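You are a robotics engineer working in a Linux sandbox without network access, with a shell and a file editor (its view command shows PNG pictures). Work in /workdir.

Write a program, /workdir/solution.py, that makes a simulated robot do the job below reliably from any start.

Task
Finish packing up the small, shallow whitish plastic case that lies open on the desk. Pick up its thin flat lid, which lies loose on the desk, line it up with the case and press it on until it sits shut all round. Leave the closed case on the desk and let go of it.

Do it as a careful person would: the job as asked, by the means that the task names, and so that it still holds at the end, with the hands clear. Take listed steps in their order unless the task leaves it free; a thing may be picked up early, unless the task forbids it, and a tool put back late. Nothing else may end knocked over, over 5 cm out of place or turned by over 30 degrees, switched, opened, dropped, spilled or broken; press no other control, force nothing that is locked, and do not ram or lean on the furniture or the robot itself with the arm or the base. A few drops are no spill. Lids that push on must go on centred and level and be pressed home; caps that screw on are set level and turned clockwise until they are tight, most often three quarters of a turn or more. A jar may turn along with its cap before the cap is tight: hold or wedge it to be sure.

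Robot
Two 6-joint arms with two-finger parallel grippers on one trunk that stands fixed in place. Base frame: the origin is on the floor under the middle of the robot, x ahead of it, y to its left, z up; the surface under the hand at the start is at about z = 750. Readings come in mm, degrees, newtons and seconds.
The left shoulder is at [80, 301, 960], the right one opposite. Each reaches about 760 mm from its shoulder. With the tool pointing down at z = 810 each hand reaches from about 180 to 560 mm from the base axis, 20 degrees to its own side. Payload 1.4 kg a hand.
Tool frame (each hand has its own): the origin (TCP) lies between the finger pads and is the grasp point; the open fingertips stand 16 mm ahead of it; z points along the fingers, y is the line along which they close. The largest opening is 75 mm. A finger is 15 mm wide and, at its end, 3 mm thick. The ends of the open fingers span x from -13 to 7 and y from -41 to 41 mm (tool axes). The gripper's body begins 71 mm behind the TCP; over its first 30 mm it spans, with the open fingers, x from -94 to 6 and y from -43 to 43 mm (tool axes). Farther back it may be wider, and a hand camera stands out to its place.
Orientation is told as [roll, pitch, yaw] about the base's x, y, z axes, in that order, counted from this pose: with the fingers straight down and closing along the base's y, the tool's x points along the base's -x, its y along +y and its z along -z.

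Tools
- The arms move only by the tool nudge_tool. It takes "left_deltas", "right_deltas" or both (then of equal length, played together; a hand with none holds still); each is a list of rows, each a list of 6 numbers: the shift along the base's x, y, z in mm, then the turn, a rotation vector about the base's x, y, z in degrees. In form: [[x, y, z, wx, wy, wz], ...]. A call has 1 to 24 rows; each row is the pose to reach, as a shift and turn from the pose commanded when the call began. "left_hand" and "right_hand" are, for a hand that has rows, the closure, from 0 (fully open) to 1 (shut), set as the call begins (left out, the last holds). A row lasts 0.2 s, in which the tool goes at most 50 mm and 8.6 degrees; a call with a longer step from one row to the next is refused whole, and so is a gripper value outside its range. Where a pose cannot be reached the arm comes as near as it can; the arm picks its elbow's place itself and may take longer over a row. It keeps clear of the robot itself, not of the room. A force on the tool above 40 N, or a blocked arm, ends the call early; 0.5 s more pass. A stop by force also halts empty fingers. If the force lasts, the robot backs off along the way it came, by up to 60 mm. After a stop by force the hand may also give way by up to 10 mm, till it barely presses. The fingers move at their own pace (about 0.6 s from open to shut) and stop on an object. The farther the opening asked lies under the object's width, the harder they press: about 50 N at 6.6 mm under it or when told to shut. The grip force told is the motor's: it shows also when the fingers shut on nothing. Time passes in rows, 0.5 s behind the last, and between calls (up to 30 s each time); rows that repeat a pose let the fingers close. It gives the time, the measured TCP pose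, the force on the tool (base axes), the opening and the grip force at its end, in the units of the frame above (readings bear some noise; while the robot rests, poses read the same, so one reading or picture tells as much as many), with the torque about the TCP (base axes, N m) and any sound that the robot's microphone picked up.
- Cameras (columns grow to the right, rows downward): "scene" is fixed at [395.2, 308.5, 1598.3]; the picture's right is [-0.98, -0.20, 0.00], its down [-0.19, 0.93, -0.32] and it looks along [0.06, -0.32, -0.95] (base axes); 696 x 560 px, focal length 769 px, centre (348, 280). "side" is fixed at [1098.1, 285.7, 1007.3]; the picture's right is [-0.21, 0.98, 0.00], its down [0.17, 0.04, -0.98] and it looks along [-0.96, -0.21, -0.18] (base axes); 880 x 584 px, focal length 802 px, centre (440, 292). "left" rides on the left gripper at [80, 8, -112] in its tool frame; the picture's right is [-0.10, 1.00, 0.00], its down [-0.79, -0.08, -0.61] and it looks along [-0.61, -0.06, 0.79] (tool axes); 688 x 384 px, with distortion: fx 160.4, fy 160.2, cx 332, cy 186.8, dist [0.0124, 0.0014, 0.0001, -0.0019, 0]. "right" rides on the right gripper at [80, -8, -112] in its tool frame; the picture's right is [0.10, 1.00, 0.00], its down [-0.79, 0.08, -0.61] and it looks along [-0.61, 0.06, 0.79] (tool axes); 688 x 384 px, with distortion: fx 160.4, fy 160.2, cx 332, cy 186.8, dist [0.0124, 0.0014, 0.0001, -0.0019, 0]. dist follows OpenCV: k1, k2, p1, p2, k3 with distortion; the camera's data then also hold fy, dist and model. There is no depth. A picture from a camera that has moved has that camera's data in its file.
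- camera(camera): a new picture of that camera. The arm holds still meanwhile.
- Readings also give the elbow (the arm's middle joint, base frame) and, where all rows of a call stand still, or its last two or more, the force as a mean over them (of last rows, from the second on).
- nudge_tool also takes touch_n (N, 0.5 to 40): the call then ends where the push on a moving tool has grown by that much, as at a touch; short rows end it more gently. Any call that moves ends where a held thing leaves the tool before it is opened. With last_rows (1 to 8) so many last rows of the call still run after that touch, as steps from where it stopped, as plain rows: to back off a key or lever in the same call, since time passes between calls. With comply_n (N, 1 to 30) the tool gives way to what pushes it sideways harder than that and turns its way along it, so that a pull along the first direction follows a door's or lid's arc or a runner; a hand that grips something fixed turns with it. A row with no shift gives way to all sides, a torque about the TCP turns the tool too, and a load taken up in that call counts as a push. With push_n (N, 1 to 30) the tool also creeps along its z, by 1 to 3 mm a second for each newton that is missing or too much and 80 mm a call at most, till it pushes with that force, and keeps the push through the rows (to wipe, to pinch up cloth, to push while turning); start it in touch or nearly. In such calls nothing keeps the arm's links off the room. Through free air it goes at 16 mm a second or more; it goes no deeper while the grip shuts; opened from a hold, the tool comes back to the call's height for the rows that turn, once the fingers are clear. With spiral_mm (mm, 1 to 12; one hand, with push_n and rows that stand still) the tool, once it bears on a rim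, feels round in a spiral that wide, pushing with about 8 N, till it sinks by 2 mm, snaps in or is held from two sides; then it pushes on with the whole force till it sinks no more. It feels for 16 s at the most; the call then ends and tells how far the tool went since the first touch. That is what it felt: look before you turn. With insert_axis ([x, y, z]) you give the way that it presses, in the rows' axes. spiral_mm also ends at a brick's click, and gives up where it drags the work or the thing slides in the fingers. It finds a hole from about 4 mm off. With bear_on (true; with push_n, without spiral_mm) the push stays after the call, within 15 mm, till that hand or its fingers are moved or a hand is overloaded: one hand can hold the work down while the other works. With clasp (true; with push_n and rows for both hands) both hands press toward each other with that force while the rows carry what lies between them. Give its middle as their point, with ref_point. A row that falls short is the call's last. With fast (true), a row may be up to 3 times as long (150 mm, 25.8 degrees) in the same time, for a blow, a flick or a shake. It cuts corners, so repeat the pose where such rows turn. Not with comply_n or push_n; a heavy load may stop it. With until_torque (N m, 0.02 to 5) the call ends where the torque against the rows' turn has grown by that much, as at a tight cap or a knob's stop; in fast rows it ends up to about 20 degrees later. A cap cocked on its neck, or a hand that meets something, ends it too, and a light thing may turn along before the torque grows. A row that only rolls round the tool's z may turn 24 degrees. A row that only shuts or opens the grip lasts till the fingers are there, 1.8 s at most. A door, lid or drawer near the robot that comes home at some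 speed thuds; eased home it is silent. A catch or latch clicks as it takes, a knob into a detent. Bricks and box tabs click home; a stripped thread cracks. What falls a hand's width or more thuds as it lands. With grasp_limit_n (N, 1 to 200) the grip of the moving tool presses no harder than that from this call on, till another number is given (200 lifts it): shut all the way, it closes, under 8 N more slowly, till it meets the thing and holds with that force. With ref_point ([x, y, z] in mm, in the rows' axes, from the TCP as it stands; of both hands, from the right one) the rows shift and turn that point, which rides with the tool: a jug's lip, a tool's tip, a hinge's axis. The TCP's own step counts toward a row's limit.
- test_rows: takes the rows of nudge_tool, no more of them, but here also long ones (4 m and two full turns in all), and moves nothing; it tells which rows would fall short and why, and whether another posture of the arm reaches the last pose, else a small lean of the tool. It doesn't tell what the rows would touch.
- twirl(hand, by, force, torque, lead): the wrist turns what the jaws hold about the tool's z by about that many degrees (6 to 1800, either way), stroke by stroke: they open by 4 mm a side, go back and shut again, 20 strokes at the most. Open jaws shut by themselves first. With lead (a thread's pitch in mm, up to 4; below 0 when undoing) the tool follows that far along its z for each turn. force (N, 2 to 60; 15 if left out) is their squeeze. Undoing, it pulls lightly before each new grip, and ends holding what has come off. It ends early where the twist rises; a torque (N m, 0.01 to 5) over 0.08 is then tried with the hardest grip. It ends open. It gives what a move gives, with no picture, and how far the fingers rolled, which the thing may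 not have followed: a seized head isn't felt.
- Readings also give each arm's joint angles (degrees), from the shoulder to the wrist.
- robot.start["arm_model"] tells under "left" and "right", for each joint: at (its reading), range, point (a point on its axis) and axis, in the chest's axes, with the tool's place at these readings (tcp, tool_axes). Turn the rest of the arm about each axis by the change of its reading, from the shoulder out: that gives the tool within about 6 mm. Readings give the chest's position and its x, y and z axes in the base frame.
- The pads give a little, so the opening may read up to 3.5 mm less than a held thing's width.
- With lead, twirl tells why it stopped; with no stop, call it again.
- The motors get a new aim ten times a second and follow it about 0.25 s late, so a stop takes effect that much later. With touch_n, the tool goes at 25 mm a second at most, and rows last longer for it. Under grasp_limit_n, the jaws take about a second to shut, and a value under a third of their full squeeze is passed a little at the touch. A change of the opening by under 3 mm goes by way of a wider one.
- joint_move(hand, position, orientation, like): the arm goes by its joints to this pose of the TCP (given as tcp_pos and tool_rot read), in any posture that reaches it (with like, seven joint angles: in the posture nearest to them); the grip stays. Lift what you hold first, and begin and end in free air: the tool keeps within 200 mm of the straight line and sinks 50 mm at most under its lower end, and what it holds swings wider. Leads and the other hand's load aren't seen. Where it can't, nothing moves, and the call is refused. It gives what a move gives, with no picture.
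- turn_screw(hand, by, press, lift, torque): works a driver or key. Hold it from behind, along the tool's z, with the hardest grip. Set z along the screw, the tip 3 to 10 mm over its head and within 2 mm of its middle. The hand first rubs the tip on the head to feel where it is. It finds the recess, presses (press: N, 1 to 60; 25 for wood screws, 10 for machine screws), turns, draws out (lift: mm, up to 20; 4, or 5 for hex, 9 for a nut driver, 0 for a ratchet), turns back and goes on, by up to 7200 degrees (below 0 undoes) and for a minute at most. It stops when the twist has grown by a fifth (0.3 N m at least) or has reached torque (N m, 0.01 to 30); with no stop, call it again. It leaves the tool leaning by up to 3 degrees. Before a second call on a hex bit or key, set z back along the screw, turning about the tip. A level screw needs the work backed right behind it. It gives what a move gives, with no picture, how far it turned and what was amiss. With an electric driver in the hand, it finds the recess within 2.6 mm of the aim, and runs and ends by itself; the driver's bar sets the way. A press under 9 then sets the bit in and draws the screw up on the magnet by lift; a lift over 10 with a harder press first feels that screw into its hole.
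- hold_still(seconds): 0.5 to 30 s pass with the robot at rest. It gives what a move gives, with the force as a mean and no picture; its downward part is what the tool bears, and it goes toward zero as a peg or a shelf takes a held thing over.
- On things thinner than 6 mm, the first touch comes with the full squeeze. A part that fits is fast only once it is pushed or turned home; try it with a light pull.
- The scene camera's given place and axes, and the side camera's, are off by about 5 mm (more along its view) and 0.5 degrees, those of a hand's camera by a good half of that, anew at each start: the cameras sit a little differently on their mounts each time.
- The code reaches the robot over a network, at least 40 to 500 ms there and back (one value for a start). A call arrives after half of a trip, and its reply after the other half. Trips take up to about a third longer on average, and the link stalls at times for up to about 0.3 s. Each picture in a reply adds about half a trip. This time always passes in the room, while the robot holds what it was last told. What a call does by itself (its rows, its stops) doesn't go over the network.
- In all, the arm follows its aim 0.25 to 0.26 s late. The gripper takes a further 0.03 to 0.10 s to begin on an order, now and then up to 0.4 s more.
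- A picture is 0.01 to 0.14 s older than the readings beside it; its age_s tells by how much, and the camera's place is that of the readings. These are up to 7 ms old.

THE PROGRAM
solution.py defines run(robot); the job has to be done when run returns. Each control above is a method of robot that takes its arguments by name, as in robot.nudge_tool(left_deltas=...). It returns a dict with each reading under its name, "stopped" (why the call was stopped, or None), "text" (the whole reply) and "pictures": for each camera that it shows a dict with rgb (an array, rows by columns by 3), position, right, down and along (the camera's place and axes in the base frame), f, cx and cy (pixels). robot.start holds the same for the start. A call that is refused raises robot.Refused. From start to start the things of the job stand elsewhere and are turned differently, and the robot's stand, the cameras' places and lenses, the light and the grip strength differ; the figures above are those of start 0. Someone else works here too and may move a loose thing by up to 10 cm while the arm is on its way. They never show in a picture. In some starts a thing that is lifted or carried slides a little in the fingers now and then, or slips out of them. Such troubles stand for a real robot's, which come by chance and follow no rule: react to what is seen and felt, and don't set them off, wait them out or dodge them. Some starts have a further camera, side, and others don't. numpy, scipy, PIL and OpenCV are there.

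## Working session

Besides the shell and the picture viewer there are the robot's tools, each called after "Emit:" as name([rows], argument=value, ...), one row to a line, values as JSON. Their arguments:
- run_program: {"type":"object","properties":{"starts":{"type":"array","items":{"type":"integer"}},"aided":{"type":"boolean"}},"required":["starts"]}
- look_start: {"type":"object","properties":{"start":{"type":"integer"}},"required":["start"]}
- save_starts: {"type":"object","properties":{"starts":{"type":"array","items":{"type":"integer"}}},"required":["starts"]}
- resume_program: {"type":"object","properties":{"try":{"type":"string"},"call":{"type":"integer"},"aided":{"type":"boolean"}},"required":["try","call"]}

Start 0 reads:
time: 0.0
left_tcp_pos: [398.9, 324.3, 918.2]
left_tool_rot: [0.0, 0.0, -0.5]
left_force: [-0.5, 0.7, 0.2]
left_ft_torque: [0.02, -0.02, -0.03]
left_opening: 74.7
left_grip_force: 0.1
left_joint angles: [-3.6, 25.7, 0.0, 87.1, 67.2, 90.0, -4.1]
left_elbow: [194.6, 306.5, 1196.8]
right_tcp_pos: [321.3, -85.2, 919.9]
right_tool_rot: [0.5, 0.1, 0.3]
right_force: [0.1, -0.3, 0.4]
right_ft_torque: [0.05, 0.02, 0.0]
right_opening: 75.0
right_grip_force: 0.1
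right_joint angles: [35.0, 23.2, 0.0, 90.3, 66.4, 89.6, 34.6]
right_elbow: [162.3, -226.8, 1203.7]
chest position: [-0.0, 0.1, 960.0]
chest axes: [[1.0, 0.0002, 0.0], [-0.0002, 1.0, 0.0], [0.0, 0.0, 1.0]]
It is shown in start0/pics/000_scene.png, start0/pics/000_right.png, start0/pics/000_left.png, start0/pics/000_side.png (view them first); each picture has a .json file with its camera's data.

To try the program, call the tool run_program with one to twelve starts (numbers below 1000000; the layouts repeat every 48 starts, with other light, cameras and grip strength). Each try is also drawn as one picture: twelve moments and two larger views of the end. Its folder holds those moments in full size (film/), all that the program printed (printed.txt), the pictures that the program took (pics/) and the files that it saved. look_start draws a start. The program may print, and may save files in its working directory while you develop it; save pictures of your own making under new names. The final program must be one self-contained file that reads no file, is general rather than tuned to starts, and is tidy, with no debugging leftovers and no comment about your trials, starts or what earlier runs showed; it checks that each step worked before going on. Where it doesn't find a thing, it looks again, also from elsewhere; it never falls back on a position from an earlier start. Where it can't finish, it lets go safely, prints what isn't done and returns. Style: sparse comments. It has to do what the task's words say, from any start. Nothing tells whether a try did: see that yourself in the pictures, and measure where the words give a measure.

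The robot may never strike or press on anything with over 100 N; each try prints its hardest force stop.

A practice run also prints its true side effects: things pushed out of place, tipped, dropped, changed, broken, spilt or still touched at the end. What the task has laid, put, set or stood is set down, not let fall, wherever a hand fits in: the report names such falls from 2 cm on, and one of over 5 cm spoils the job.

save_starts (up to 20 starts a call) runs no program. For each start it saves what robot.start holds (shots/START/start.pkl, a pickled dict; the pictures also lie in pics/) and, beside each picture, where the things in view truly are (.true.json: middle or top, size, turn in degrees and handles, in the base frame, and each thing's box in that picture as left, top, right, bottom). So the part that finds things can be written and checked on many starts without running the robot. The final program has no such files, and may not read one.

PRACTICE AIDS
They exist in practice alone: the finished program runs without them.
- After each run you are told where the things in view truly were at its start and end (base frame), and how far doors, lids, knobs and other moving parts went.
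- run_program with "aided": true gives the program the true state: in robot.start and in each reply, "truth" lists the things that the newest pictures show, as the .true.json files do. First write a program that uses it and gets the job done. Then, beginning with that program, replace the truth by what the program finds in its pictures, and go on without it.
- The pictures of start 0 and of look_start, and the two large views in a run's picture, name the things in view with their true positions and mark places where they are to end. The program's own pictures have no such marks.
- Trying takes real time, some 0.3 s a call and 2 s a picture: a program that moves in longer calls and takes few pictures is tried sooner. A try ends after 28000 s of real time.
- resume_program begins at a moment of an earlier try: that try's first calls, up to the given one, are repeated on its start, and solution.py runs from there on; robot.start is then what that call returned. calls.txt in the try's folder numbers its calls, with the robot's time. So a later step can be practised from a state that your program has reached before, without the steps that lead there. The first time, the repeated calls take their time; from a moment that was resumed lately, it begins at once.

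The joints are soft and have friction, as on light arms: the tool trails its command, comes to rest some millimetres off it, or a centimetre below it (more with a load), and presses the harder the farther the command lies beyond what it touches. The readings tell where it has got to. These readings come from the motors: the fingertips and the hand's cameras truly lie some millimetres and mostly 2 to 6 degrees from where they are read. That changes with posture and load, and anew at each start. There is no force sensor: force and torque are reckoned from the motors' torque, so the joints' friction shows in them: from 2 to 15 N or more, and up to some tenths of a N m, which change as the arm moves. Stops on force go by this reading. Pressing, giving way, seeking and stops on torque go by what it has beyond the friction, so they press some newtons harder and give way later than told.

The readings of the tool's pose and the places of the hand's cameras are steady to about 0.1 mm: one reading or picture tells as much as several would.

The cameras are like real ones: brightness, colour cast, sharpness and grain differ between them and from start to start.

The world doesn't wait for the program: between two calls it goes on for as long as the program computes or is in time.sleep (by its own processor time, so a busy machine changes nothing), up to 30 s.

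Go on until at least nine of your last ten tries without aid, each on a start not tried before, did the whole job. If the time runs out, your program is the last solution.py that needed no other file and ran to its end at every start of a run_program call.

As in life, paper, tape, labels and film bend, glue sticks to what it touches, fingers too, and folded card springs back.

```bash
cd /workdir; ls -laR . | head -50; cat start0/pics/*.json; nproc; python3 -V
```

```text
.:
total 16
drwxr-xr-x  4 agent agent 4096 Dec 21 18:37 .
drwxr-xr-x 22 root  root  4096 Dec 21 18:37 ..
drwxr-xr-x  2 agent agent 4096 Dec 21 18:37 pics
drwxr-xr-x  3 agent agent 4096 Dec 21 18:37 start0

./pics:
total 8
drwxr-xr-x 2 agent agent 4096 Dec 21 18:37 .
drwxr-xr-x 4 agent agent 4096 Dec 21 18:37 ..

./start0:
total 12
drwxr-xr-x 3 agent agent 4096 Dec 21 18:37 .
drwxr-xr-x 4 agent agent 4096 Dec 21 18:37 ..
drwxr-xr-x 2 agent agent 4096 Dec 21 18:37 pics

./start0/pics:
total 1652
drwxr-xr-x 2 agent agent   4096 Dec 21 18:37 .
drwxr-xr-x 3 agent agent   4096 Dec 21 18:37 ..
-rw-r--r-- 1 agent agent    272 Jan  1  1970 000_left.json
-rw-r--r-- 1 agent agent 309885 Jan  1  1970 000_left.png
-rw-r--r-- 1 agent agent    274 Jan  1  1970 000_right.json
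-rw-r--r-- 1 agent agent 305801 Jan  1  1970 000_right.png
-rw-r--r-- 1 agent agent    197 Jan  1  1970 000_scene.json
-rw-r--r-- 1 agent agent 458493 Jan  1  1970 000_scene.png
-rw-r--r-- 1 agent agent    197 Jan  1  1970 000_side.json
-rw-r--r-- 1 agent agent 588532 Jan  1  1970 000_side.png
{"position": [319.0, 333.9, 1029.5], "right": [0.1053, 0.9945, 0.0012], "down": [0.7853, -0.0838, 0.6133], "along": [0.61, -0.0637, -0.7897], "f": 160.4, "cx": 332.0, "cy": 186.8, "fy": 160.2, "dist": [0.0124, 0.0014, 0.0001, -0.0019, 0], "model": "radial", "age_s": 0.04}{"position": [240.5, -94.4, 1031.0], "right": [-0.1041, 0.9945, 0.0095], "down": [0.7869, 0.0765, 0.6123], "along": [0.6082, 0.0712, -0.7905], "f": 160.4, "cx": 332.0, "cy": 186.8, "fy": 160.2, "dist": [0.0124, 0.0014, 0.0001, -0.0019, 0], "model": "radial", "age_s": 0.047}{"position": [395.2, 308.5, 1598.3], "right": [-0.9803, -0.1974, 0.0], "down": [-0.1869, 0.9281, -0.3219], "along": [0.0635, -0.3155, -0.9468], "f": 769.3, "cx": 348.0, "cy": 280.0, "age_s": 0.055}{"position": [1098.1, 285.7, 1007.3], "right": [-0.2108, 0.9775, 0.0], "down": [0.1713, 0.0369, -0.9845], "along": [-0.9624, -0.2075, -0.1752], "f": 802.3, "cx": 440.0, "cy": 292.0, "age_s": 0.068}2
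Python 3.13.15
```

View /workdir/start0/pics/000_scene.png

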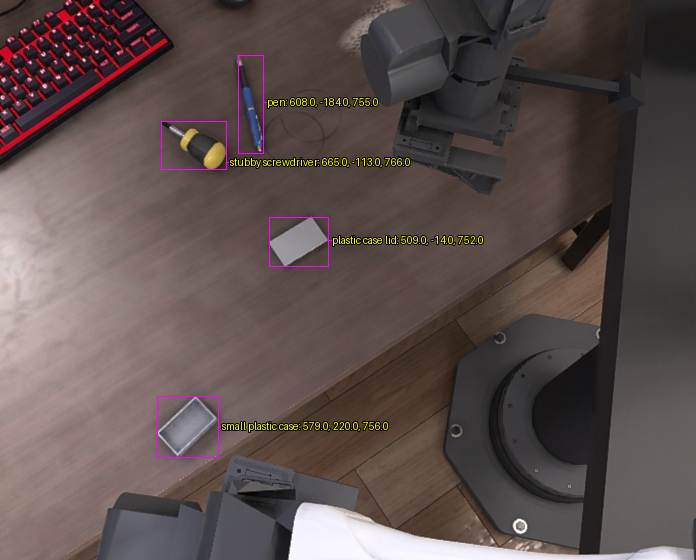

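View /workdir/start0/pics/000_right.png

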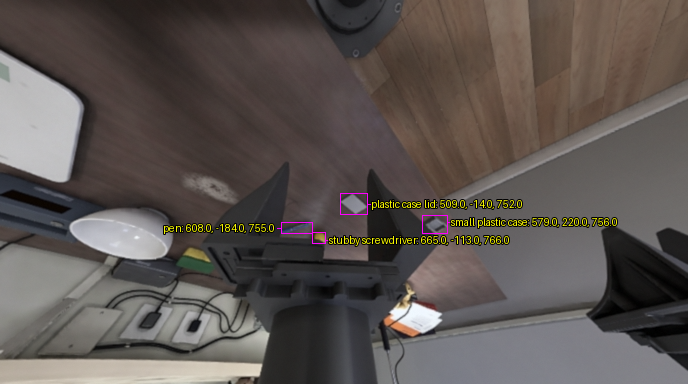

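View /workdir/start0/pics/000_left.png

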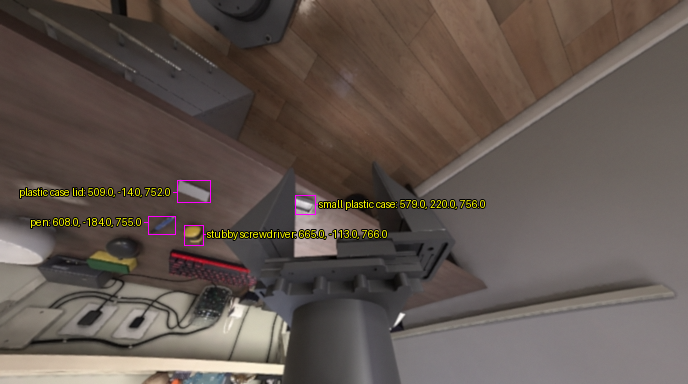

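View /workdir/start0/pics/000_side.png

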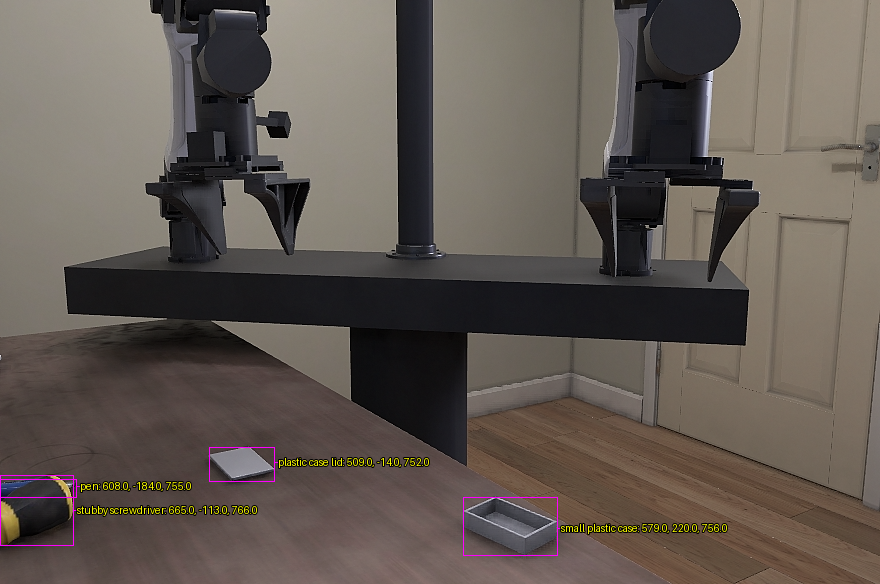

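Emit:
save_starts(starts=[0,1,2,3,4,5,6,7,8,9,10,11,12,13,14,15,16,17,18,19])

```text
shots/0: start.pkl, pics/000_scene.true.json, pics/000_right.true.json, pics/000_left.true.json, pics/000_side.true.json
shots/1: start.pkl, pics/000_scene.true.json, pics/000_right.true.json, pics/000_left.true.json, pics/000_side.true.json
shots/2: start.pkl, pics/000_scene.true.json, pics/000_right.true.json, pics/000_left.true.json, pics/000_side.true.json
shots/3: start.pkl, pics/000_scene.true.json, pics/000_right.true.json, pics/000_left.true.json, pics/000_side.true.json
shots/4: start.pkl, pics/000_scene.true.json, pics/000_right.true.json, pics/000_left.true.json, pics/000_side.true.json
shots/5: start.pkl, pics/000_scene.true.json, pics/000_right.true.json, pics/000_left.true.json, pics/000_side.true.json
shots/6: start.pkl, pics/000_scene.true.json, pics/000_right.true.json, pics/000_left.true.json, pics/000_side.true.json
shots/7: start.pkl, pics/000_scene.true.json, pics/000_right.true.json, pics/000_left.true.json, pics/000_side.true.json
shots/8: start.pkl, pics/000_scene.true.json, pics/000_right.true.json, pics/000_left.true.json, pics/000_side.true.json
shots/9: start.pkl, pics/000_scene.true.json, pics/000_right.true.json, pics/000_left.true.json, pics/000_side.true.json
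shots/10: start.pkl, pics/000_scene.true.json, pics/000_right.true.json, pics/000_left.true.json, pics/000_side.true.json
shots/11: start.pkl, pics/000_scene.true.json, pics/000_right.true.json, pics/000_left.true.json, pics/000_side.true.json
shots/12: start.pkl, pics/000_scene.true.json, pics/000_right.true.json, pics/000_left.true.json, pics/000_side.true.json
shots/13: start.pkl, pics/000_scene.true.json, pics/000_right.true.json, pics/000_left.true.json, pics/000_side.true.json
shots/14: start.pkl, pics/000_scene.true.json, pics/000_right.true.json, pics/000_left.true.json, pics/000_side.true.json
shots/15: start.pkl, pics/000_scene.true.json, pics/000_right.true.json, pics/000_left.true.json, pics/000_side.true.json
shots/16: start.pkl, pics/000_scene.true.json, pics/000_right.true.json, pics/000_left.true.json, pics/000_side.true.json
shots/17: start.pkl, pics/000_scene.true.json, pics/000_right.true.json, pics/000_left.true.json, pics/000_side.true.json
shots/18: start.pkl, pics/000_scene.true.json, pics/000_right.true.json, pics/000_left.true.json, pics/000_side.true.json
shots/19: start.pkl, pics/000_scene.true.json, pics/000_right.true.json, pics/000_left.true.json, pics/000_side.true.json
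```

```bash
cd /workdir; ls -R shots | head -40; cat shots/0/pics/*scene*.true.json; pip list 2>/dev/null
```

```text
shots:
0
1
10
11
12
13
14
15
16
17
18
19
2
3
4
5
6
7
8
9

shots/0:
pics
start.pkl

shots/0/pics:
000_left.json
000_left.png
000_left.true.json
000_right.json
000_right.png
000_right.true.json
000_scene.json
000_scene.png
000_scene.true.json
000_side.json
000_side.png
000_side.true.json

{"time_s": 0.0, "things": [{"name": "small plastic case", "centre": [579.0, 220.0, 756.0], "size": [56.0, 34.0, 12.0], "yaw": 57.0, "tilt": 0, "foot_top_z": [750.0, 762.0], "box": [157, 396, 218, 457]}, {"name": "plastic case lid", "centre": [509.0, -14.0, 752.0], "size": [60.0, 36.0, 5.0], "yaw": -135.0, "tilt": 0, "foot_top_z": [750.0, 755.0], "box": [269, 217, 328, 266]}, {"name": "pen", "centre": [608.0, -184.0, 755.0], "size": [142.0, 12.0, 10.0], "yaw": -65.0, "tilt": 0, "foot_top_z": [750.0, 760.0], "box": [238, 55, 263, 153]}, {"name": "stubby screwdriver", "centre": [665.0, -113.0, 766.0], "size": [95.0, 36.0, 33.0], "yaw": -25.0, "tilt": 0, "foot_top_z": [750.0, 783.0], "handles": [[641.0, -102.0, 766.0]], "box": [161, 121, 226, 169]}]}
```

```bash
cd /workdir; cat > show.py <<'E'
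import pickle,json,glob,sys,os
import numpy as np
d=pickle.load(open('shots/0/start.pkl','rb'))
for k,v in d.items():
    if k=='pictures':
        for c,p in v.items(): print(c,{a:(b if a!='rgb' else b.shape) for a,b in p.items()})
    else: print(k,':',v)
for s in sorted(map(int,os.listdir('shots'))):
    d=pickle.load(open(f'shots/{s}/start.pkl','rb'))
    th={}
    for f in glob.glob(f'shots/{s}/pics/*.true.json'):
        for t in json.load(open(f))['things']: th[t['name']]=t
    print(s,list(d['pictures']),d['left_tcp_pos'],d['right_tcp_pos'],d['pictures']['scene']['position'],d['pictures']['scene']['rgb'].shape,round(d['pictures']['scene']['f']))
    for n,t in th.items(): print('    ',n,t['centre'],t['size'],t['yaw'],t['tilt'],t['foot_top_z'])
E
python3 show.py
```

```text
stopped : None
text : time: 0.0
left_tcp_pos: [398.9, 324.3, 918.2]
left_tool_rot: [0.0, 0.0, -0.5]
left_force: [-0.5, 0.7, 0.2]
left_ft_torque: [0.02, -0.02, -0.03]
left_opening: 74.7
left_grip_force: 0.1
left_joint angles: [-3.6, 25.7, 0.0, 87.1, 67.2, 90.0, -4.1]
left_elbow: [194.6, 306.5, 1196.8]
right_tcp_pos: [321.3, -85.2, 919.9]
right_tool_rot: [0.5, 0.1, 0.3]
right_force: [0.1, -0.3, 0.4]
right_ft_torque: [0.05, 0.02, 0.0]
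right_opening: 75.0
right_grip_force: 0.1
right_joint angles: [35.0, 23.2, 0.0, 90.3, 66.4, 89.6, 34.6]
right_elbow: [162.3, -226.8, 1203.7]
chest position: [-0.0, 0.1, 960.0]
chest axes: [[1.0, 0.0002, 0.0], [-0.0002, 1.0, 0.0], [0.0, 0.0, 1.0]]
time : 0.0
left_tcp_pos : [398.9, 324.3, 918.2]
left_tool_rot : [0.0, 0.0, -0.5]
left_force : [-0.5, 0.7, 0.2]
left_ft_torque : [0.02, -0.02, -0.03]
left_opening : 74.7
left_grip_force : 0.1
left_joint angles : [-3.6, 25.7, 0.0, 87.1, 67.2, 90.0, -4.1]
left_elbow : [194.6, 306.5, 1196.8]
right_tcp_pos : [321.3, -85.2, 919.9]
right_tool_rot : [0.5, 0.1, 0.3]
right_force : [0.1, -0.3, 0.4]
right_ft_torque : [0.05, 0.02, 0.0]
right_opening : 75.0
right_grip_force : 0.1
right_joint angles : [35.0, 23.2, 0.0, 90.3, 66.4, 89.6, 34.6]
right_elbow : [162.3, -226.8, 1203.7]
chest position : [-0.0, 0.1, 960.0]
chest axes : [[1.0, 0.0002, 0.0], [-0.0002, 1.0, 0.0], [0.0, 0.0, 1.0]]
scene {'position': array([ 395.2,  308.5, 1598.3]), 'right': array([-0.9803, -0.1974,  0.    ]), 'down': array([-0.1869,  0.9281, -0.3219]), 'along': array([ 0.0635, -0.3155, -0.9468]), 'f': 769.3, 'cx': 348.0, 'cy': 280.0, 'age_s': 0.055, 'rgb': (560, 696, 3)}
right {'position': array([ 240.5,  -94.4, 1031. ]), 'right': array([-0.1041,  0.9945,  0.0095]), 'down': array([0.7869, 0.0765, 0.6123]), 'along': array([ 0.6082,  0.0712, -0.7905]), 'f': 160.4, 'cx': 332.0, 'cy': 186.8, 'fy': 160.2, 'dist': array([ 0.0124,  0.0014,  0.0001, -0.0019,  0.    ]), 'model': 'radial', 'age_s': 0.047, 'rgb': (384, 688, 3)}
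left {'position': array([ 319. ,  333.9, 1029.5]), 'right': array([0.1053, 0.9945, 0.0012]), 'down': array([ 0.7853, -0.0838,  0.6133]), 'along': array([ 0.61  , -0.0637, -0.7897]), 'f': 160.4, 'cx': 332.0, 'cy': 186.8, 'fy': 160.2, 'dist': array([ 0.0124,  0.0014,  0.0001, -0.0019,  0.    ]), 'model': 'radial', 'age_s': 0.04, 'rgb': (384, 688, 3)}
side {'position': array([1098.1,  285.7, 1007.3]), 'right': array([-0.2108,  0.9775,  0.    ]), 'down': array([ 0.1713,  0.0369, -0.9845]), 'along': array([-0.9624, -0.2075, -0.1752]), 'f': 802.3, 'cx': 440.0, 'cy': 292.0, 'age_s': 0.068, 'rgb': (584, 880, 3)}
arm_model : {'left': {'at': [-3.57, 25.66, 0.0, 87.08, 67.24, 89.97, -4.07], 'range': [[-148.0, 173.0], [-88.0, 118.0], [0.0, 0.0], [2.0, 175.0], [-88.0, 88.0], [2.0, 178.0], [-118.0, 118.0]], 'point': [[60.0, 300.0, -40.9], [80.0, 301.2, 0.0], [80.0, 301.2, 0.0], [194.0, 308.3, 238.0], [442.7, 323.9, 198.6], [482.2, 326.4, 124.7], [442.8, 323.9, 89.3]], 'axis': [[0.0, 0.0, -1.0], [-0.0623, 0.9981, 0.0], [0.0, 0.0, 0.0], [-0.0623, 0.9981, 0.0], [-0.0623, 0.9981, 0.0], [0.9981, 0.0623, 0.0004], [-0.0005, 0.0006, 1.0]], 'slides': [False, False, False, False, False, False, False], 'tcp': [398.8, 324.2, -41.7], 'tool_axes': [[-1.0, 0.0087, -0.0005], [0.0087, 1.0, -0.0006], [0.0005, -0.0006, -1.0]]}, 'right': {'at': [34.96, 23.18, 0.0, 90.3, 66.35, 89.56, 34.64], 'range': [[-148.0, 173.0], [-88.0, 118.0], [0.0, 0.0], [2.0, 175.0], [-88.0, 88.0], [2.0, 178.0], [-118.0, 118.0]], 'point': [[60.0, -300.0, -40.9], [76.4, -288.5, 0.0], [76.4, -288.5, 0.0], [161.5, -229.0, 242.7], [365.3, -86.5, 200.1], [397.9, -63.8, 126.2], [365.4, -86.1, 90.8]], 'axis': [[0.0, 0.0, 1.0], [-0.573, 0.8196, 0.0], [0.0, 0.0, 0.0], [-0.573, 0.8196, 0.0], [-0.573, 0.8196, 0.0], [-0.8196, -0.573, -0.003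], [-0.0019, 0.008, -1.0]], 'slides': [False, False, False, False, False, False, False], 'tcp': [321.2, -85.3, -40.1], 'tool_axes': [[-1.0, -0.0056, 0.0019], [-0.0055, 1.0, 0.008], [-0.0019, 0.008, -1.0]]}}
0 ['scene', 'right', 'left', 'side'] [398.9, 324.3, 918.2] [321.3, -85.2, 919.9] [ 395.2  308.5 1598.3] (560, 696, 3) 769
     small plastic case [579.0, 220.0, 756.0] [56.0, 34.0, 12.0] 57.0 0 [750.0, 762.0]
     plastic case lid [509.0, -14.0, 752.0] [60.0, 36.0, 5.0] -135.0 0 [750.0, 755.0]
     pen [608.0, -184.0, 755.0] [142.0, 12.0, 10.0] -65.0 0 [750.0, 760.0]
     stubby screwdriver [665.0, -113.0, 766.0] [95.0, 36.0, 33.0] -25.0 0 [750.0, 783.0]
1 ['scene', 'right', 'left', 'side'] [321.5, 86.4, 920.3] [354.0, -172.7, 942.1] [ 475.8   45.  1636.6] (560, 696, 3) 769
     small plastic case [684.0, 20.0, 756.0] [56.0, 34.0, 12.0] -49.0 0 [750.0, 762.0]
     plastic case lid [438.0, -85.0, 752.0] [60.0, 36.0, 5.0] -135.0 0 [750.0, 755.0]
     pen [537.0, -255.0, 755.0] [142.0, 12.0, 10.0] -65.0 0 [750.0, 760.0]
     stubby screwdriver [594.0, -184.0, 766.0] [95.0, 36.0, 33.0] -25.0 0 [750.0, 783.0]Traceback (most recent call last):
  File "/workdir/show.py", line 14, in <module>
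    for n,t in th.items(): print('    ',n,t['centre'],t['size'],t['yaw'],t['tilt'],t['foot_top_z'])
                                                      ~^^^^^^^^
KeyError: 'size'
```

```bash
cd /workdir; cat > show.py <<'E'
import pickle,json,glob,sys,os
import numpy as np
for s in sorted(map(int,os.listdir('shots'))):
    if len(sys.argv)>1 and s<int(sys.argv[1]): continue
    d=pickle.load(open(f'shots/{s}/start.pkl','rb'))
    th={}
    for f in glob.glob(f'shots/{s}/pics/*.true.json'):
        for t in json.load(open(f))['things']: th[t['name']]=t
    print(s,len(d['pictures']),d['left_tcp_pos'],d['right_tcp_pos'],d['pictures']['scene']['position'],d['pictures']['scene']['rgb'].shape,round(d['pictures']['scene']['f']))
    for n,t in th.items():
        if 'plastic' in n: print('    ',n,t.get('centre'),t.get('size'),t.get('yaw'),t.get('foot_top_z'))
    print('     others:',[n for n in th if 'plastic' not in n])
E
python3 show.py; python3 -c "import cv2,scipy,numpy;print(cv2.__version__,scipy.__version__,numpy.__version__)"; python3 -c "import torch"; python3 -c "import sklearn"; python3 -c "import matplotlib"; free -g; df -h /workdir
```

```text
0 4 [398.9, 324.3, 918.2] [321.3, -85.2, 919.9] [ 395.2  308.5 1598.3] (560, 696, 3) 769
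     small plastic case [579.0, 220.0, 756.0] [56.0, 34.0, 12.0] 57.0 [750.0, 762.0]
     plastic case lid [509.0, -14.0, 752.0] [60.0, 36.0, 5.0] -135.0 [750.0, 755.0]
     others: ['pen', 'stubby screwdriver']
1 4 [321.5, 86.4, 920.3] [354.0, -172.7, 942.1] [ 475.8   45.  1636.6] (560, 696, 3) 769
     small plastic case [684.0, 20.0, 756.0] [56.0, 34.0, 12.0] -49.0 [750.0, 762.0]
     plastic case lid [438.0, -85.0, 752.0] [60.0, 36.0, 5.0] -135.0 [750.0, 755.0]
     others: ['pen', 'stubby screwdriver', 'right control key', 'menu key', 'function key', 'computer mouse', 'right shift key', 'right alt key', 'slash key', 'enter key', 'full stop key', 'quote key', 'comma key', 'semicolon key']
2 4 [247.2, 480.0, 959.6] [319.7, -91.9, 919.7] [ 221.5  108.5 1708.2] (560, 696, 3) 633
     small plastic case [659.0, 148.0, 756.0] [56.0, 34.0, 12.0] 75.0 [750.0, 762.0]
     plastic case lid [474.0, -49.0, 752.0] [60.0, 36.0, 5.0] -135.0 [750.0, 755.0]
     others: ['pen', 'stubby screwdriver']
3 4 [314.2, 113.0, 950.3] [293.1, -158.4, 973.3] [ 148.5  -17.5 1571.1] (560, 696, 3) 731
     small plastic case [610.0, 42.0, 756.0] [56.0, 34.0, 12.0] -137.0 [750.0, 762.0]
     plastic case lid [474.0, -49.0, 752.0] [60.0, 36.0, 5.0] -135.0 [750.0, 755.0]
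     others: ['pen', 'stubby screwdriver']
4 4 [350.3, 182.7, 962.6] [304.3, -134.8, 1005.1] [ 192.   -14.1 1617.9] (560, 696, 3) 591
     small plastic case [644.0, 98.0, 756.0] [56.0, 34.0, 12.0] 109.0 [750.0, 762.0]
     plastic case lid [438.0, -85.0, 752.0] [60.0, 36.0, 5.0] -135.0 [750.0, 755.0]
     others: ['pen', 'stubby screwdriver']
5 4 [374.4, 126.8, 920.5] [308.6, -125.8, 947.7] [ 153.9  -77.3 1528.6] (560, 696, 3) 716
     small plastic case [588.0, 18.0, 756.0] [56.0, 34.0, 12.0] 133.0 [750.0, 762.0]
     plastic case lid [474.0, -49.0, 752.0] [60.0, 36.0, 5.0] -135.0 [750.0, 755.0]
     others: ['pen', 'stubby screwdriver']
6 4 [242.5, 484.6, 1007.1] [326.0, -76.4, 947.6] [ 205.1  373.1 1662.7] (560, 696, 3) 769
     small plastic case [589.0, 171.0, 756.0] [56.0, 34.0, 12.0] 151.0 [750.0, 762.0]
     plastic case lid [474.0, -49.0, 752.0] [60.0, 36.0, 5.0] -135.0 [750.0, 755.0]
     others: ['pen', 'stubby screwdriver']
7 4 [304.8, 138.8, 972.3] [344.8, -188.4, 951.1] [ 487.3  164.9 1647.4] (560, 696, 3) 724
     small plastic case [718.0, 52.0, 756.0] [56.0, 34.0, 12.0] 66.0 [750.0, 762.0]
     plastic case lid [474.0, -49.0, 752.0] [60.0, 36.0, 5.0] -135.0 [750.0, 755.0]
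     others: ['pen', 'stubby screwdriver', 'computer mouse', 'right control key', 'menu key', 'function key', 'right shift key', 'cereal bowl', 'right alt key', 'enter key']
8 4 [366.4, 253.4, 963.2] [326.9, -64.3, 919.7] [ 190.8  185.7 1570. ] (560, 696, 3) 769
     small plastic case [602.0, 115.0, 756.0] [56.0, 34.0, 12.0] 89.0 [750.0, 762.0]
     plastic case lid [474.0, 21.0, 752.0] [60.0, 36.0, 5.0] -135.0 [750.0, 755.0]
     others: ['pen', 'stubby screwdriver', 'right control key', 'menu key', 'computer mouse', 'function key']
9 4 [340.6, 197.8, 954.1] [270.4, -39.9, 951.4] [ 107.6  153.7 1952.8] (560, 696, 3) 769
     small plastic case [678.0, 217.0, 756.0] [56.0, 34.0, 12.0] -71.0 [750.0, 762.0]
     plastic case lid [509.0, -14.0, 752.0] [60.0, 36.0, 5.0] -135.0 [750.0, 755.0]
     others: ['pen', 'stubby screwdriver']
10 4 [360.9, 161.3, 945.9] [300.6, -144.9, 987.8] [ 208.2  134.5 1557.5] (560, 696, 3) 769
     small plastic case [635.0, -23.0, 756.0] [56.0, 34.0, 12.0] 144.0 [750.0, 762.0]
     plastic case lid [544.0, -49.0, 752.0] [60.0, 36.0, 5.0] -135.0 [750.0, 755.0]
     others: ['pen']
11 4 [262.9, 75.0, 979.2] [279.6, -180.4, 1023.2] [ 182.4 -140.1 1564.3] (560, 696, 3) 769
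     small plastic case [547.0, -62.0, 756.0] [56.0, 34.0, 12.0] 45.0 [750.0, 762.0]
     plastic case lid [474.0, -49.0, 752.0] [60.0, 36.0, 5.0] -135.0 [750.0, 755.0]
     others: ['pen', 'stubby screwdriver']
12 4 [365.6, 156.5, 921.4] [313.6, -113.5, 969.3] [ 167.6   29.  1553. ] (560, 696, 3) 632
     small plastic case [605.0, -10.0, 756.0] [56.0, 34.0, 12.0] 153.0 [750.0, 762.0]
     plastic case lid [438.0, -14.0, 752.0] [60.0, 36.0, 5.0] -135.0 [750.0, 755.0]
     others: ['pen', 'stubby screwdriver', 'right control key', 'menu key', 'computer mouse', 'function key', 'right shift key']
13 4 [326.4, 65.5, 919.8] [325.5, -222.6, 989.5] [ 198.2   54.8 1566. ] (560, 696, 3) 766
     small plastic case [663.0, -60.0, 756.0] [56.0, 34.0, 12.0] 10.0 [750.0, 762.0]
     plastic case lid [509.0, -85.0, 752.0] [60.0, 36.0, 5.0] -135.0 [750.0, 755.0]
     others: ['pen', 'stubby screwdriver']
14 4 [346.3, 242.0, 965.7] [263.4, -59.4, 962.1] [ 305.2   50.7 1598.5] (560, 696, 3) 769
     small plastic case [549.0, 185.0, 756.0] [56.0, 34.0, 12.0] -164.0 [750.0, 762.0]
     plastic case lid [509.0, -14.0, 752.0] [60.0, 36.0, 5.0] -135.0 [750.0, 755.0]
     others: ['pen']
15 4 [314.3, 112.9, 969.7] [405.6, -201.8, 917.7] [ 157.3    5.5 1548.4] (560, 696, 3) 769
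     small plastic case [635.0, 30.0, 756.0] [56.0, 34.0, 12.0] -41.0 [750.0, 762.0]
     plastic case lid [509.0, -14.0, 752.0] [60.0, 36.0, 5.0] -135.0 [750.0, 755.0]
     others: ['pen', 'stubby screwdriver', 'computer mouse', 'right control key', 'cereal bowl', 'menu key', 'right shift key', 'function key', 'kitchen scale', 'enter key', 'kitchen scale tare button', 'right alt key', 'slash key', 'quote key']
16 4 [263.5, 458.2, 1014.0] [351.1, -181.5, 965.6] [ 112.5   30.  1699.6] (560, 696, 3) 669
     small plastic case [660.0, 33.0, 756.0] [56.0, 34.0, 12.0] 162.0 [750.0, 762.0]
     plastic case lid [474.0, -49.0, 752.0] [60.0, 36.0, 5.0] -135.0 [750.0, 755.0]
     others: ['pen', 'stubby screwdriver', 'computer mouse', 'right control key', 'menu key', 'function key', 'right shift key', 'cereal bowl', 'right alt key', 'enter key']
17 4 [308.1, 129.8, 974.7] [364.3, -144.3, 919.4] [ 683.1  147.2 1543.7] (560, 696, 3) 728
     small plastic case [619.0, 57.0, 756.0] [56.0, 34.0, 12.0] -105.0 [750.0, 762.0]
     plastic case lid [509.0, -14.0, 752.0] [60.0, 36.0, 5.0] -135.0 [750.0, 755.0]
     others: ['pen', 'stubby screwdriver', 'computer mouse', 'right control key', 'menu key', 'function key', 'right shift key', 'cereal bowl', 'kitchen scale tare button']
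18 4 [370.2, 142.4, 941.9] [367.1, -141.8, 919.5] [ 187.1  -23.  1577.5] (560, 696, 3) 624
     small plastic case [660.0, 59.0, 756.0] [56.0, 34.0, 12.0] 20.0 [750.0, 762.0]
     plastic case lid [474.0, -49.0, 752.0] [60.0, 36.0, 5.0] -135.0 [750.0, 755.0]
     others: ['pen', 'stubby screwdriver', 'right control key', 'menu key', 'computer mouse', 'function key', 'right shift key', 'right alt key', 'slash key', 'enter key', 'full stop key', 'quote key', 'comma key', 'backslash key']
19 4 [251.1, 476.1, 991.3] [320.0, -86.2, 919.4] [ 465.3  322.4 1664.2] (560, 696, 3) 769
     small plastic case [593.0, 156.0, 756.0] [56.0, 34.0, 12.0] 60.0 [750.0, 762.0]
     plastic case lid [438.0, -85.0, 752.0] [60.0, 36.0, 5.0] -135.0 [750.0, 755.0]
     others: ['pen', 'stubby screwdriver', 'right control key', 'menu key']
4.12.0 1.16.1 2.3.5
               total        used        free      shared  buff/cache   available
Mem:               3           0           3           0           0           3
Swap:              0           0           0
Filesystem      Size  Used Avail Use% Mounted on
/dev/vda        252G  1.5G   80G   2% /Traceback (most recent call last):
  File "<string>", line 1, in <module>
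    import torch
ModuleNotFoundError: No module named 'torch'
Traceback (most recent call last):
  File "<string>", line 1, in <module>
    import sklearn
ModuleNotFoundError: No module named 'sklearn'
Traceback (most recent call last):
  File "<string>", line 1, in <module>
    import matplotlib
ModuleNotFoundError: No module named 'matplotlib'
```

```bash
cd /workdir; mkdir -p v; cat > mont.py <<'E'
import sys,cv2,numpy as np
def mont(ims,cols,w=None,labels=None):
    if w is None: w=max(i.shape[1] for i in ims)
    ims=[cv2.resize(i,(w,int(i.shape[0]*w/i.shape[1])),interpolation=cv2.INTER_AREA if i.shape[1]>w else cv2.INTER_CUBIC) for i in ims]
    h=max(i.shape[0] for i in ims)
    rows=(len(ims)+cols-1)//cols
    o=np.zeros((rows*h,cols*w,3),np.uint8)
    for k,i in enumerate(ims):
        if i.ndim==2: i=np.dstack([i]*3)
        r,c=divmod(k,cols); o[r*h:r*h+i.shape[0],c*w:(c+1)*w]=i
        if labels: cv2.putText(o,str(labels[k]),(c*w+4,r*h+18),0,0.55,(0,255,255),1,cv2.LINE_AA)
    return o
if __name__=='__main__':
    out,cols,w=sys.argv[1],int(sys.argv[2]),int(sys.argv[3]); fs=sys.argv[4:]
    cv2.imwrite(out,mont([cv2.imread(f) for f in fs],cols,w,[f.replace('shots/','').replace('pics/','')[-28:] for f in fs]))
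E
python3 mont.py v/m1.png 4 480 $(for i in $(seq 0 11); do echo shots/$i/pics/000_scene.png; done); python3 mont.py v/m2.png 4 480 $(for i in $(seq 12 19); do echo shots/$i/pics/000_scene.png; done)
```

```text
(no output)
```

View /workdir/v/m1.png

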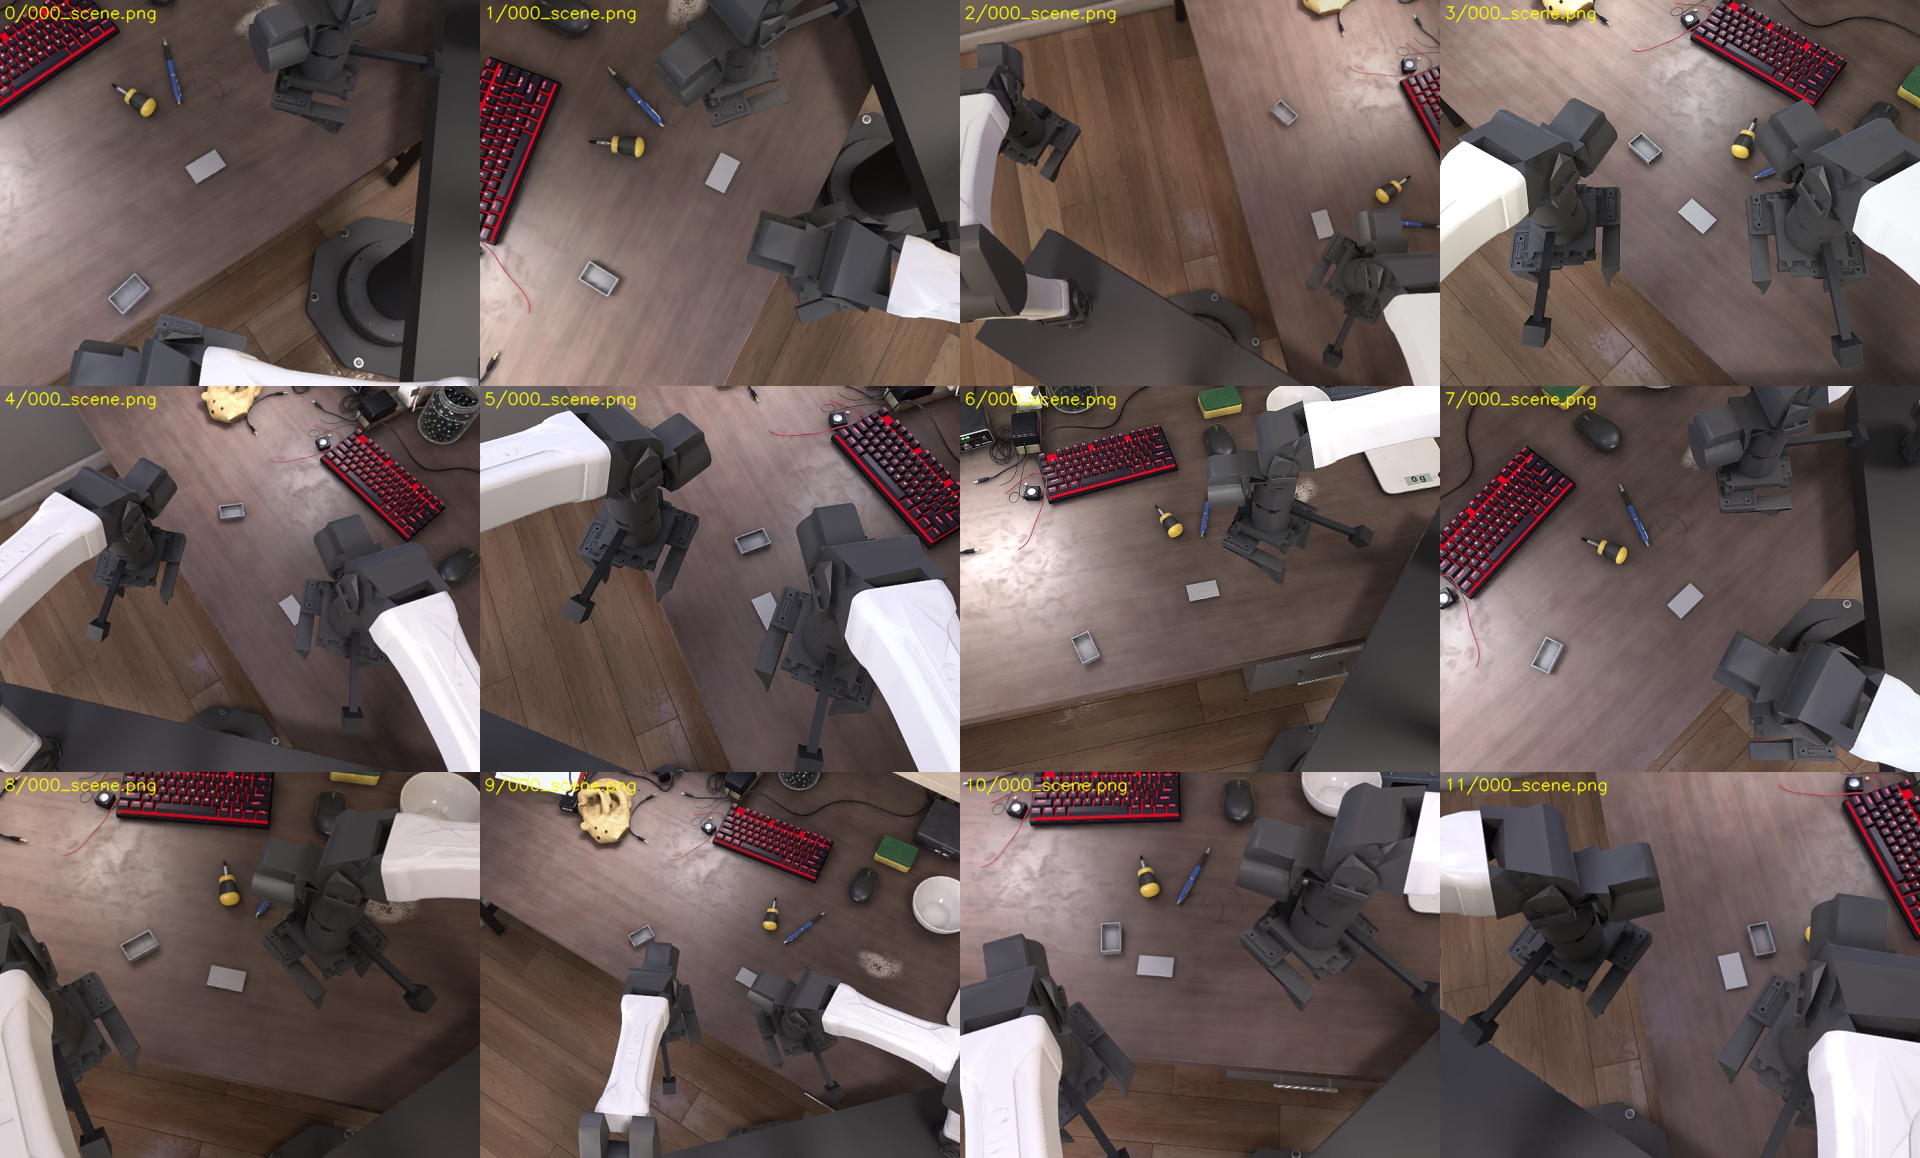

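```bash
cd /workdir; cat > crops.py <<'E'
import json,cv2,numpy as np,sys
from mont import mont
cam=sys.argv[1]
ims=[];lab=[]
for s in range(20):
    im=cv2.imread(f'shots/{s}/pics/000_{cam}.png')
    for t in json.load(open(f'shots/{s}/pics/000_{cam}.true.json'))['things']:
        if 'plastic' in t['name']:
            b=t['box']; cx,cy=(b[0]+b[2])//2,(b[1]+b[3])//2; r=max(b[2]-b[0],b[3]-b[1])//2+8
            c=cv2.getRectSubPix(im,(2*r,2*r),(cx,cy)); ims.append(c); lab.append(f'{s} {2*r}px')
cv2.imwrite('v/c.png',mont(ims,8,240,lab))
E
python3 crops.py side
```

```text
(no output)
```

View /workdir/v/c.png

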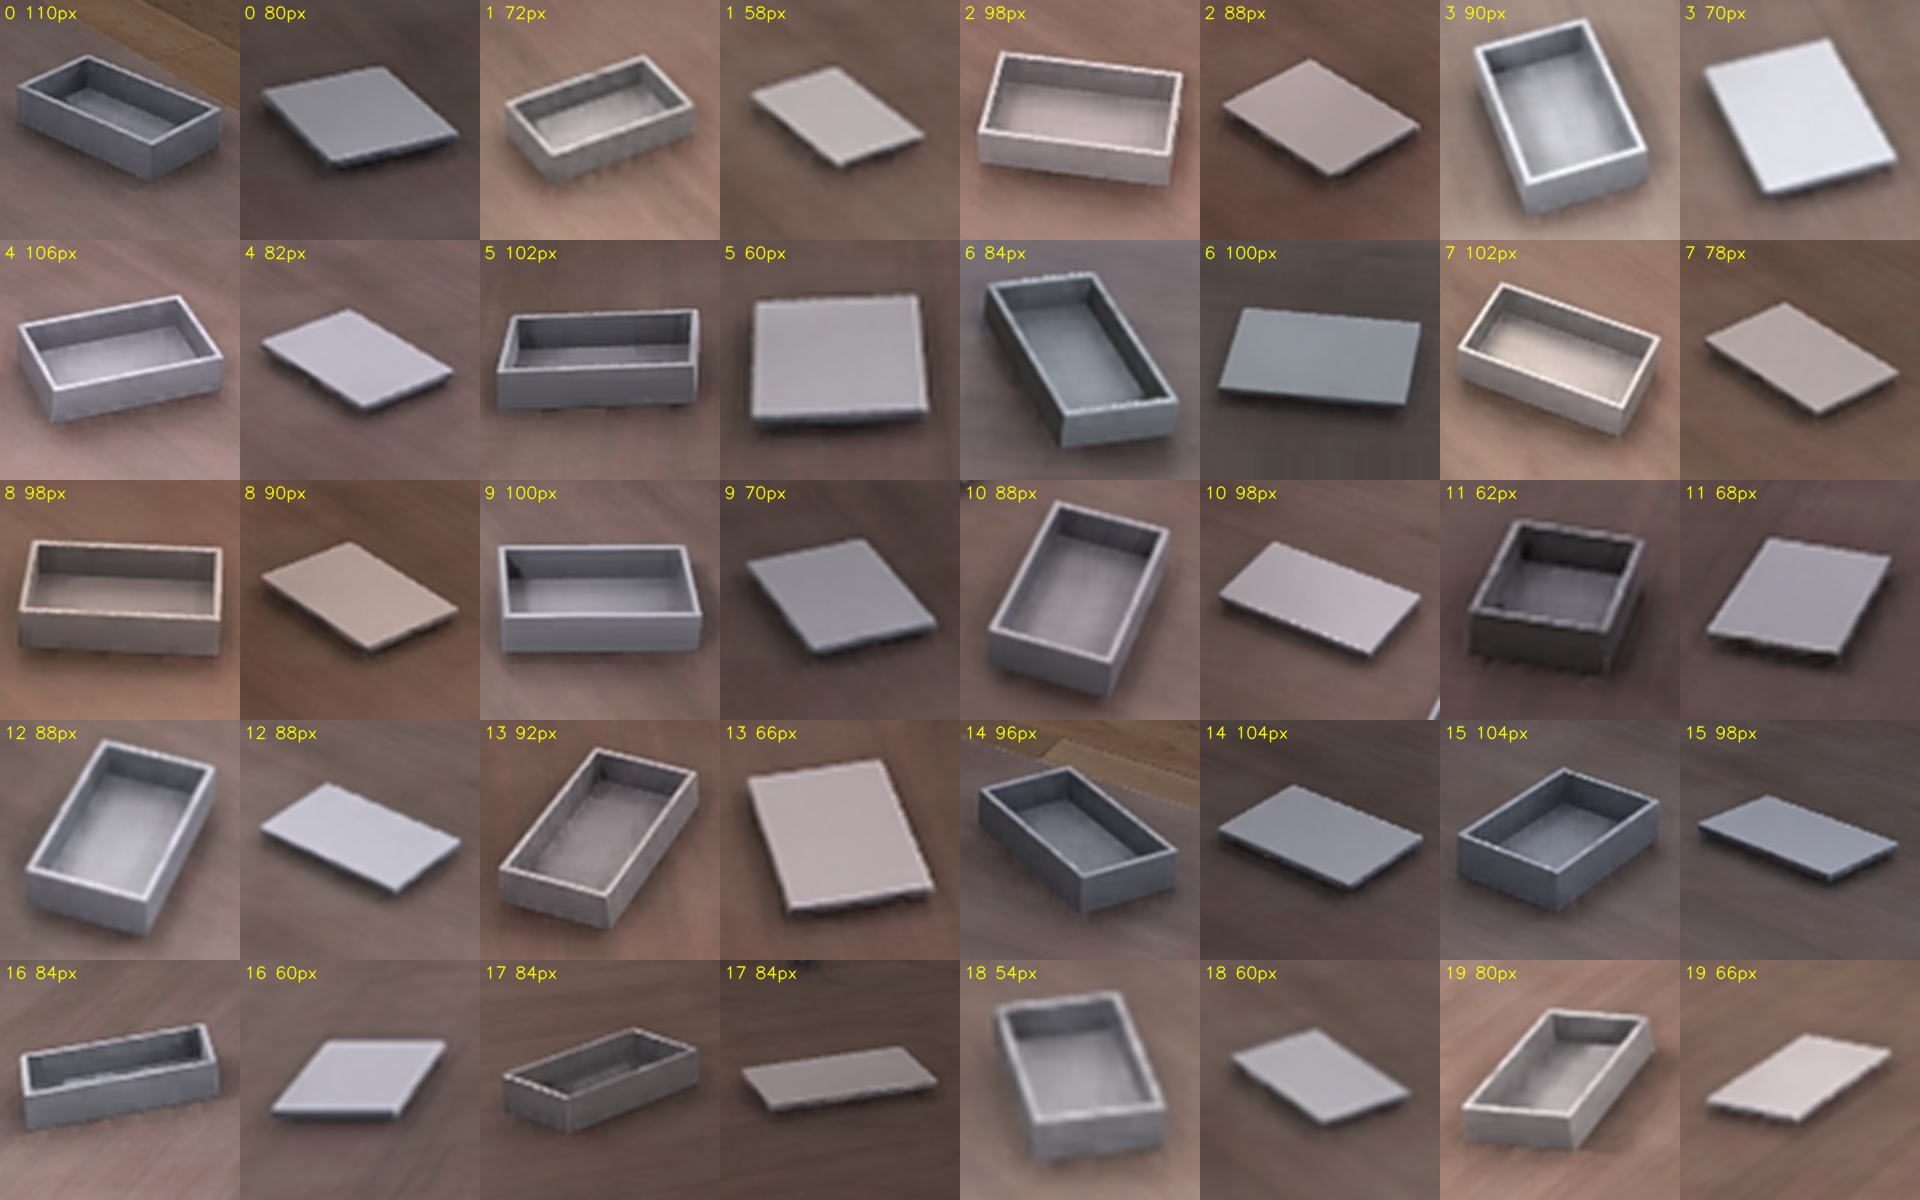

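Emit:
save_starts(starts=[20,21,22,23,24,25,26,27,28,29,30,31,32,33,34,35,36,37])

```text
shots/20: start.pkl, pics/000_scene.true.json, pics/000_right.true.json, pics/000_left.true.json, pics/000_side.true.json
shots/21: start.pkl, pics/000_scene.true.json, pics/000_right.true.json, pics/000_left.true.json, pics/000_side.true.json
shots/22: start.pkl, pics/000_scene.true.json, pics/000_right.true.json, pics/000_left.true.json, pics/000_side.true.json
shots/23: start.pkl, pics/000_scene.true.json, pics/000_right.true.json, pics/000_left.true.json, pics/000_side.true.json
shots/24: start.pkl, pics/000_scene.true.json, pics/000_right.true.json, pics/000_left.true.json, pics/000_side.true.json
shots/25: start.pkl, pics/000_scene.true.json, pics/000_right.true.json, pics/000_left.true.json, pics/000_side.true.json
shots/26: start.pkl, pics/000_scene.true.json, pics/000_right.true.json, pics/000_left.true.json, pics/000_side.true.json
shots/27: start.pkl, pics/000_scene.true.json, pics/000_right.true.json, pics/000_left.true.json, pics/000_side.true.json
shots/28: start.pkl, pics/000_scene.true.json, pics/000_right.true.json, pics/000_left.true.json, pics/000_side.true.json
shots/29: start.pkl, pics/000_scene.true.json, pics/000_right.true.json, pics/000_left.true.json, pics/000_side.true.json
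shots/30: start.pkl, pics/000_scene.true.json, pics/000_right.true.json, pics/000_left.true.json, pics/000_side.true.json
shots/31: start.pkl, pics/000_scene.true.json, pics/000_right.true.json, pics/000_left.true.json, pics/000_side.true.json
shots/32: start.pkl, pics/000_scene.true.json, pics/000_right.true.json, pics/000_left.true.json, pics/000_side.true.json
shots/33: start.pkl, pics/000_scene.true.json, pics/000_right.true.json, pics/000_left.true.json, pics/000_side.true.json
shots/34: start.pkl, pics/000_scene.true.json, pics/000_right.true.json, pics/000_left.true.json, pics/000_side.true.json
shots/35: start.pkl, pics/000_scene.true.json, pics/000_right.true.json, pics/000_left.true.json, pics/000_side.true.json
shots/36: start.pkl, pics/000_scene.true.json, pics/000_right.true.json, pics/000_left.true.json, pics/000_side.true.json
shots/37: start.pkl, pics/000_scene.true.json, pics/000_right.true.json, pics/000_left.true.json, pics/000_side.true.json
```

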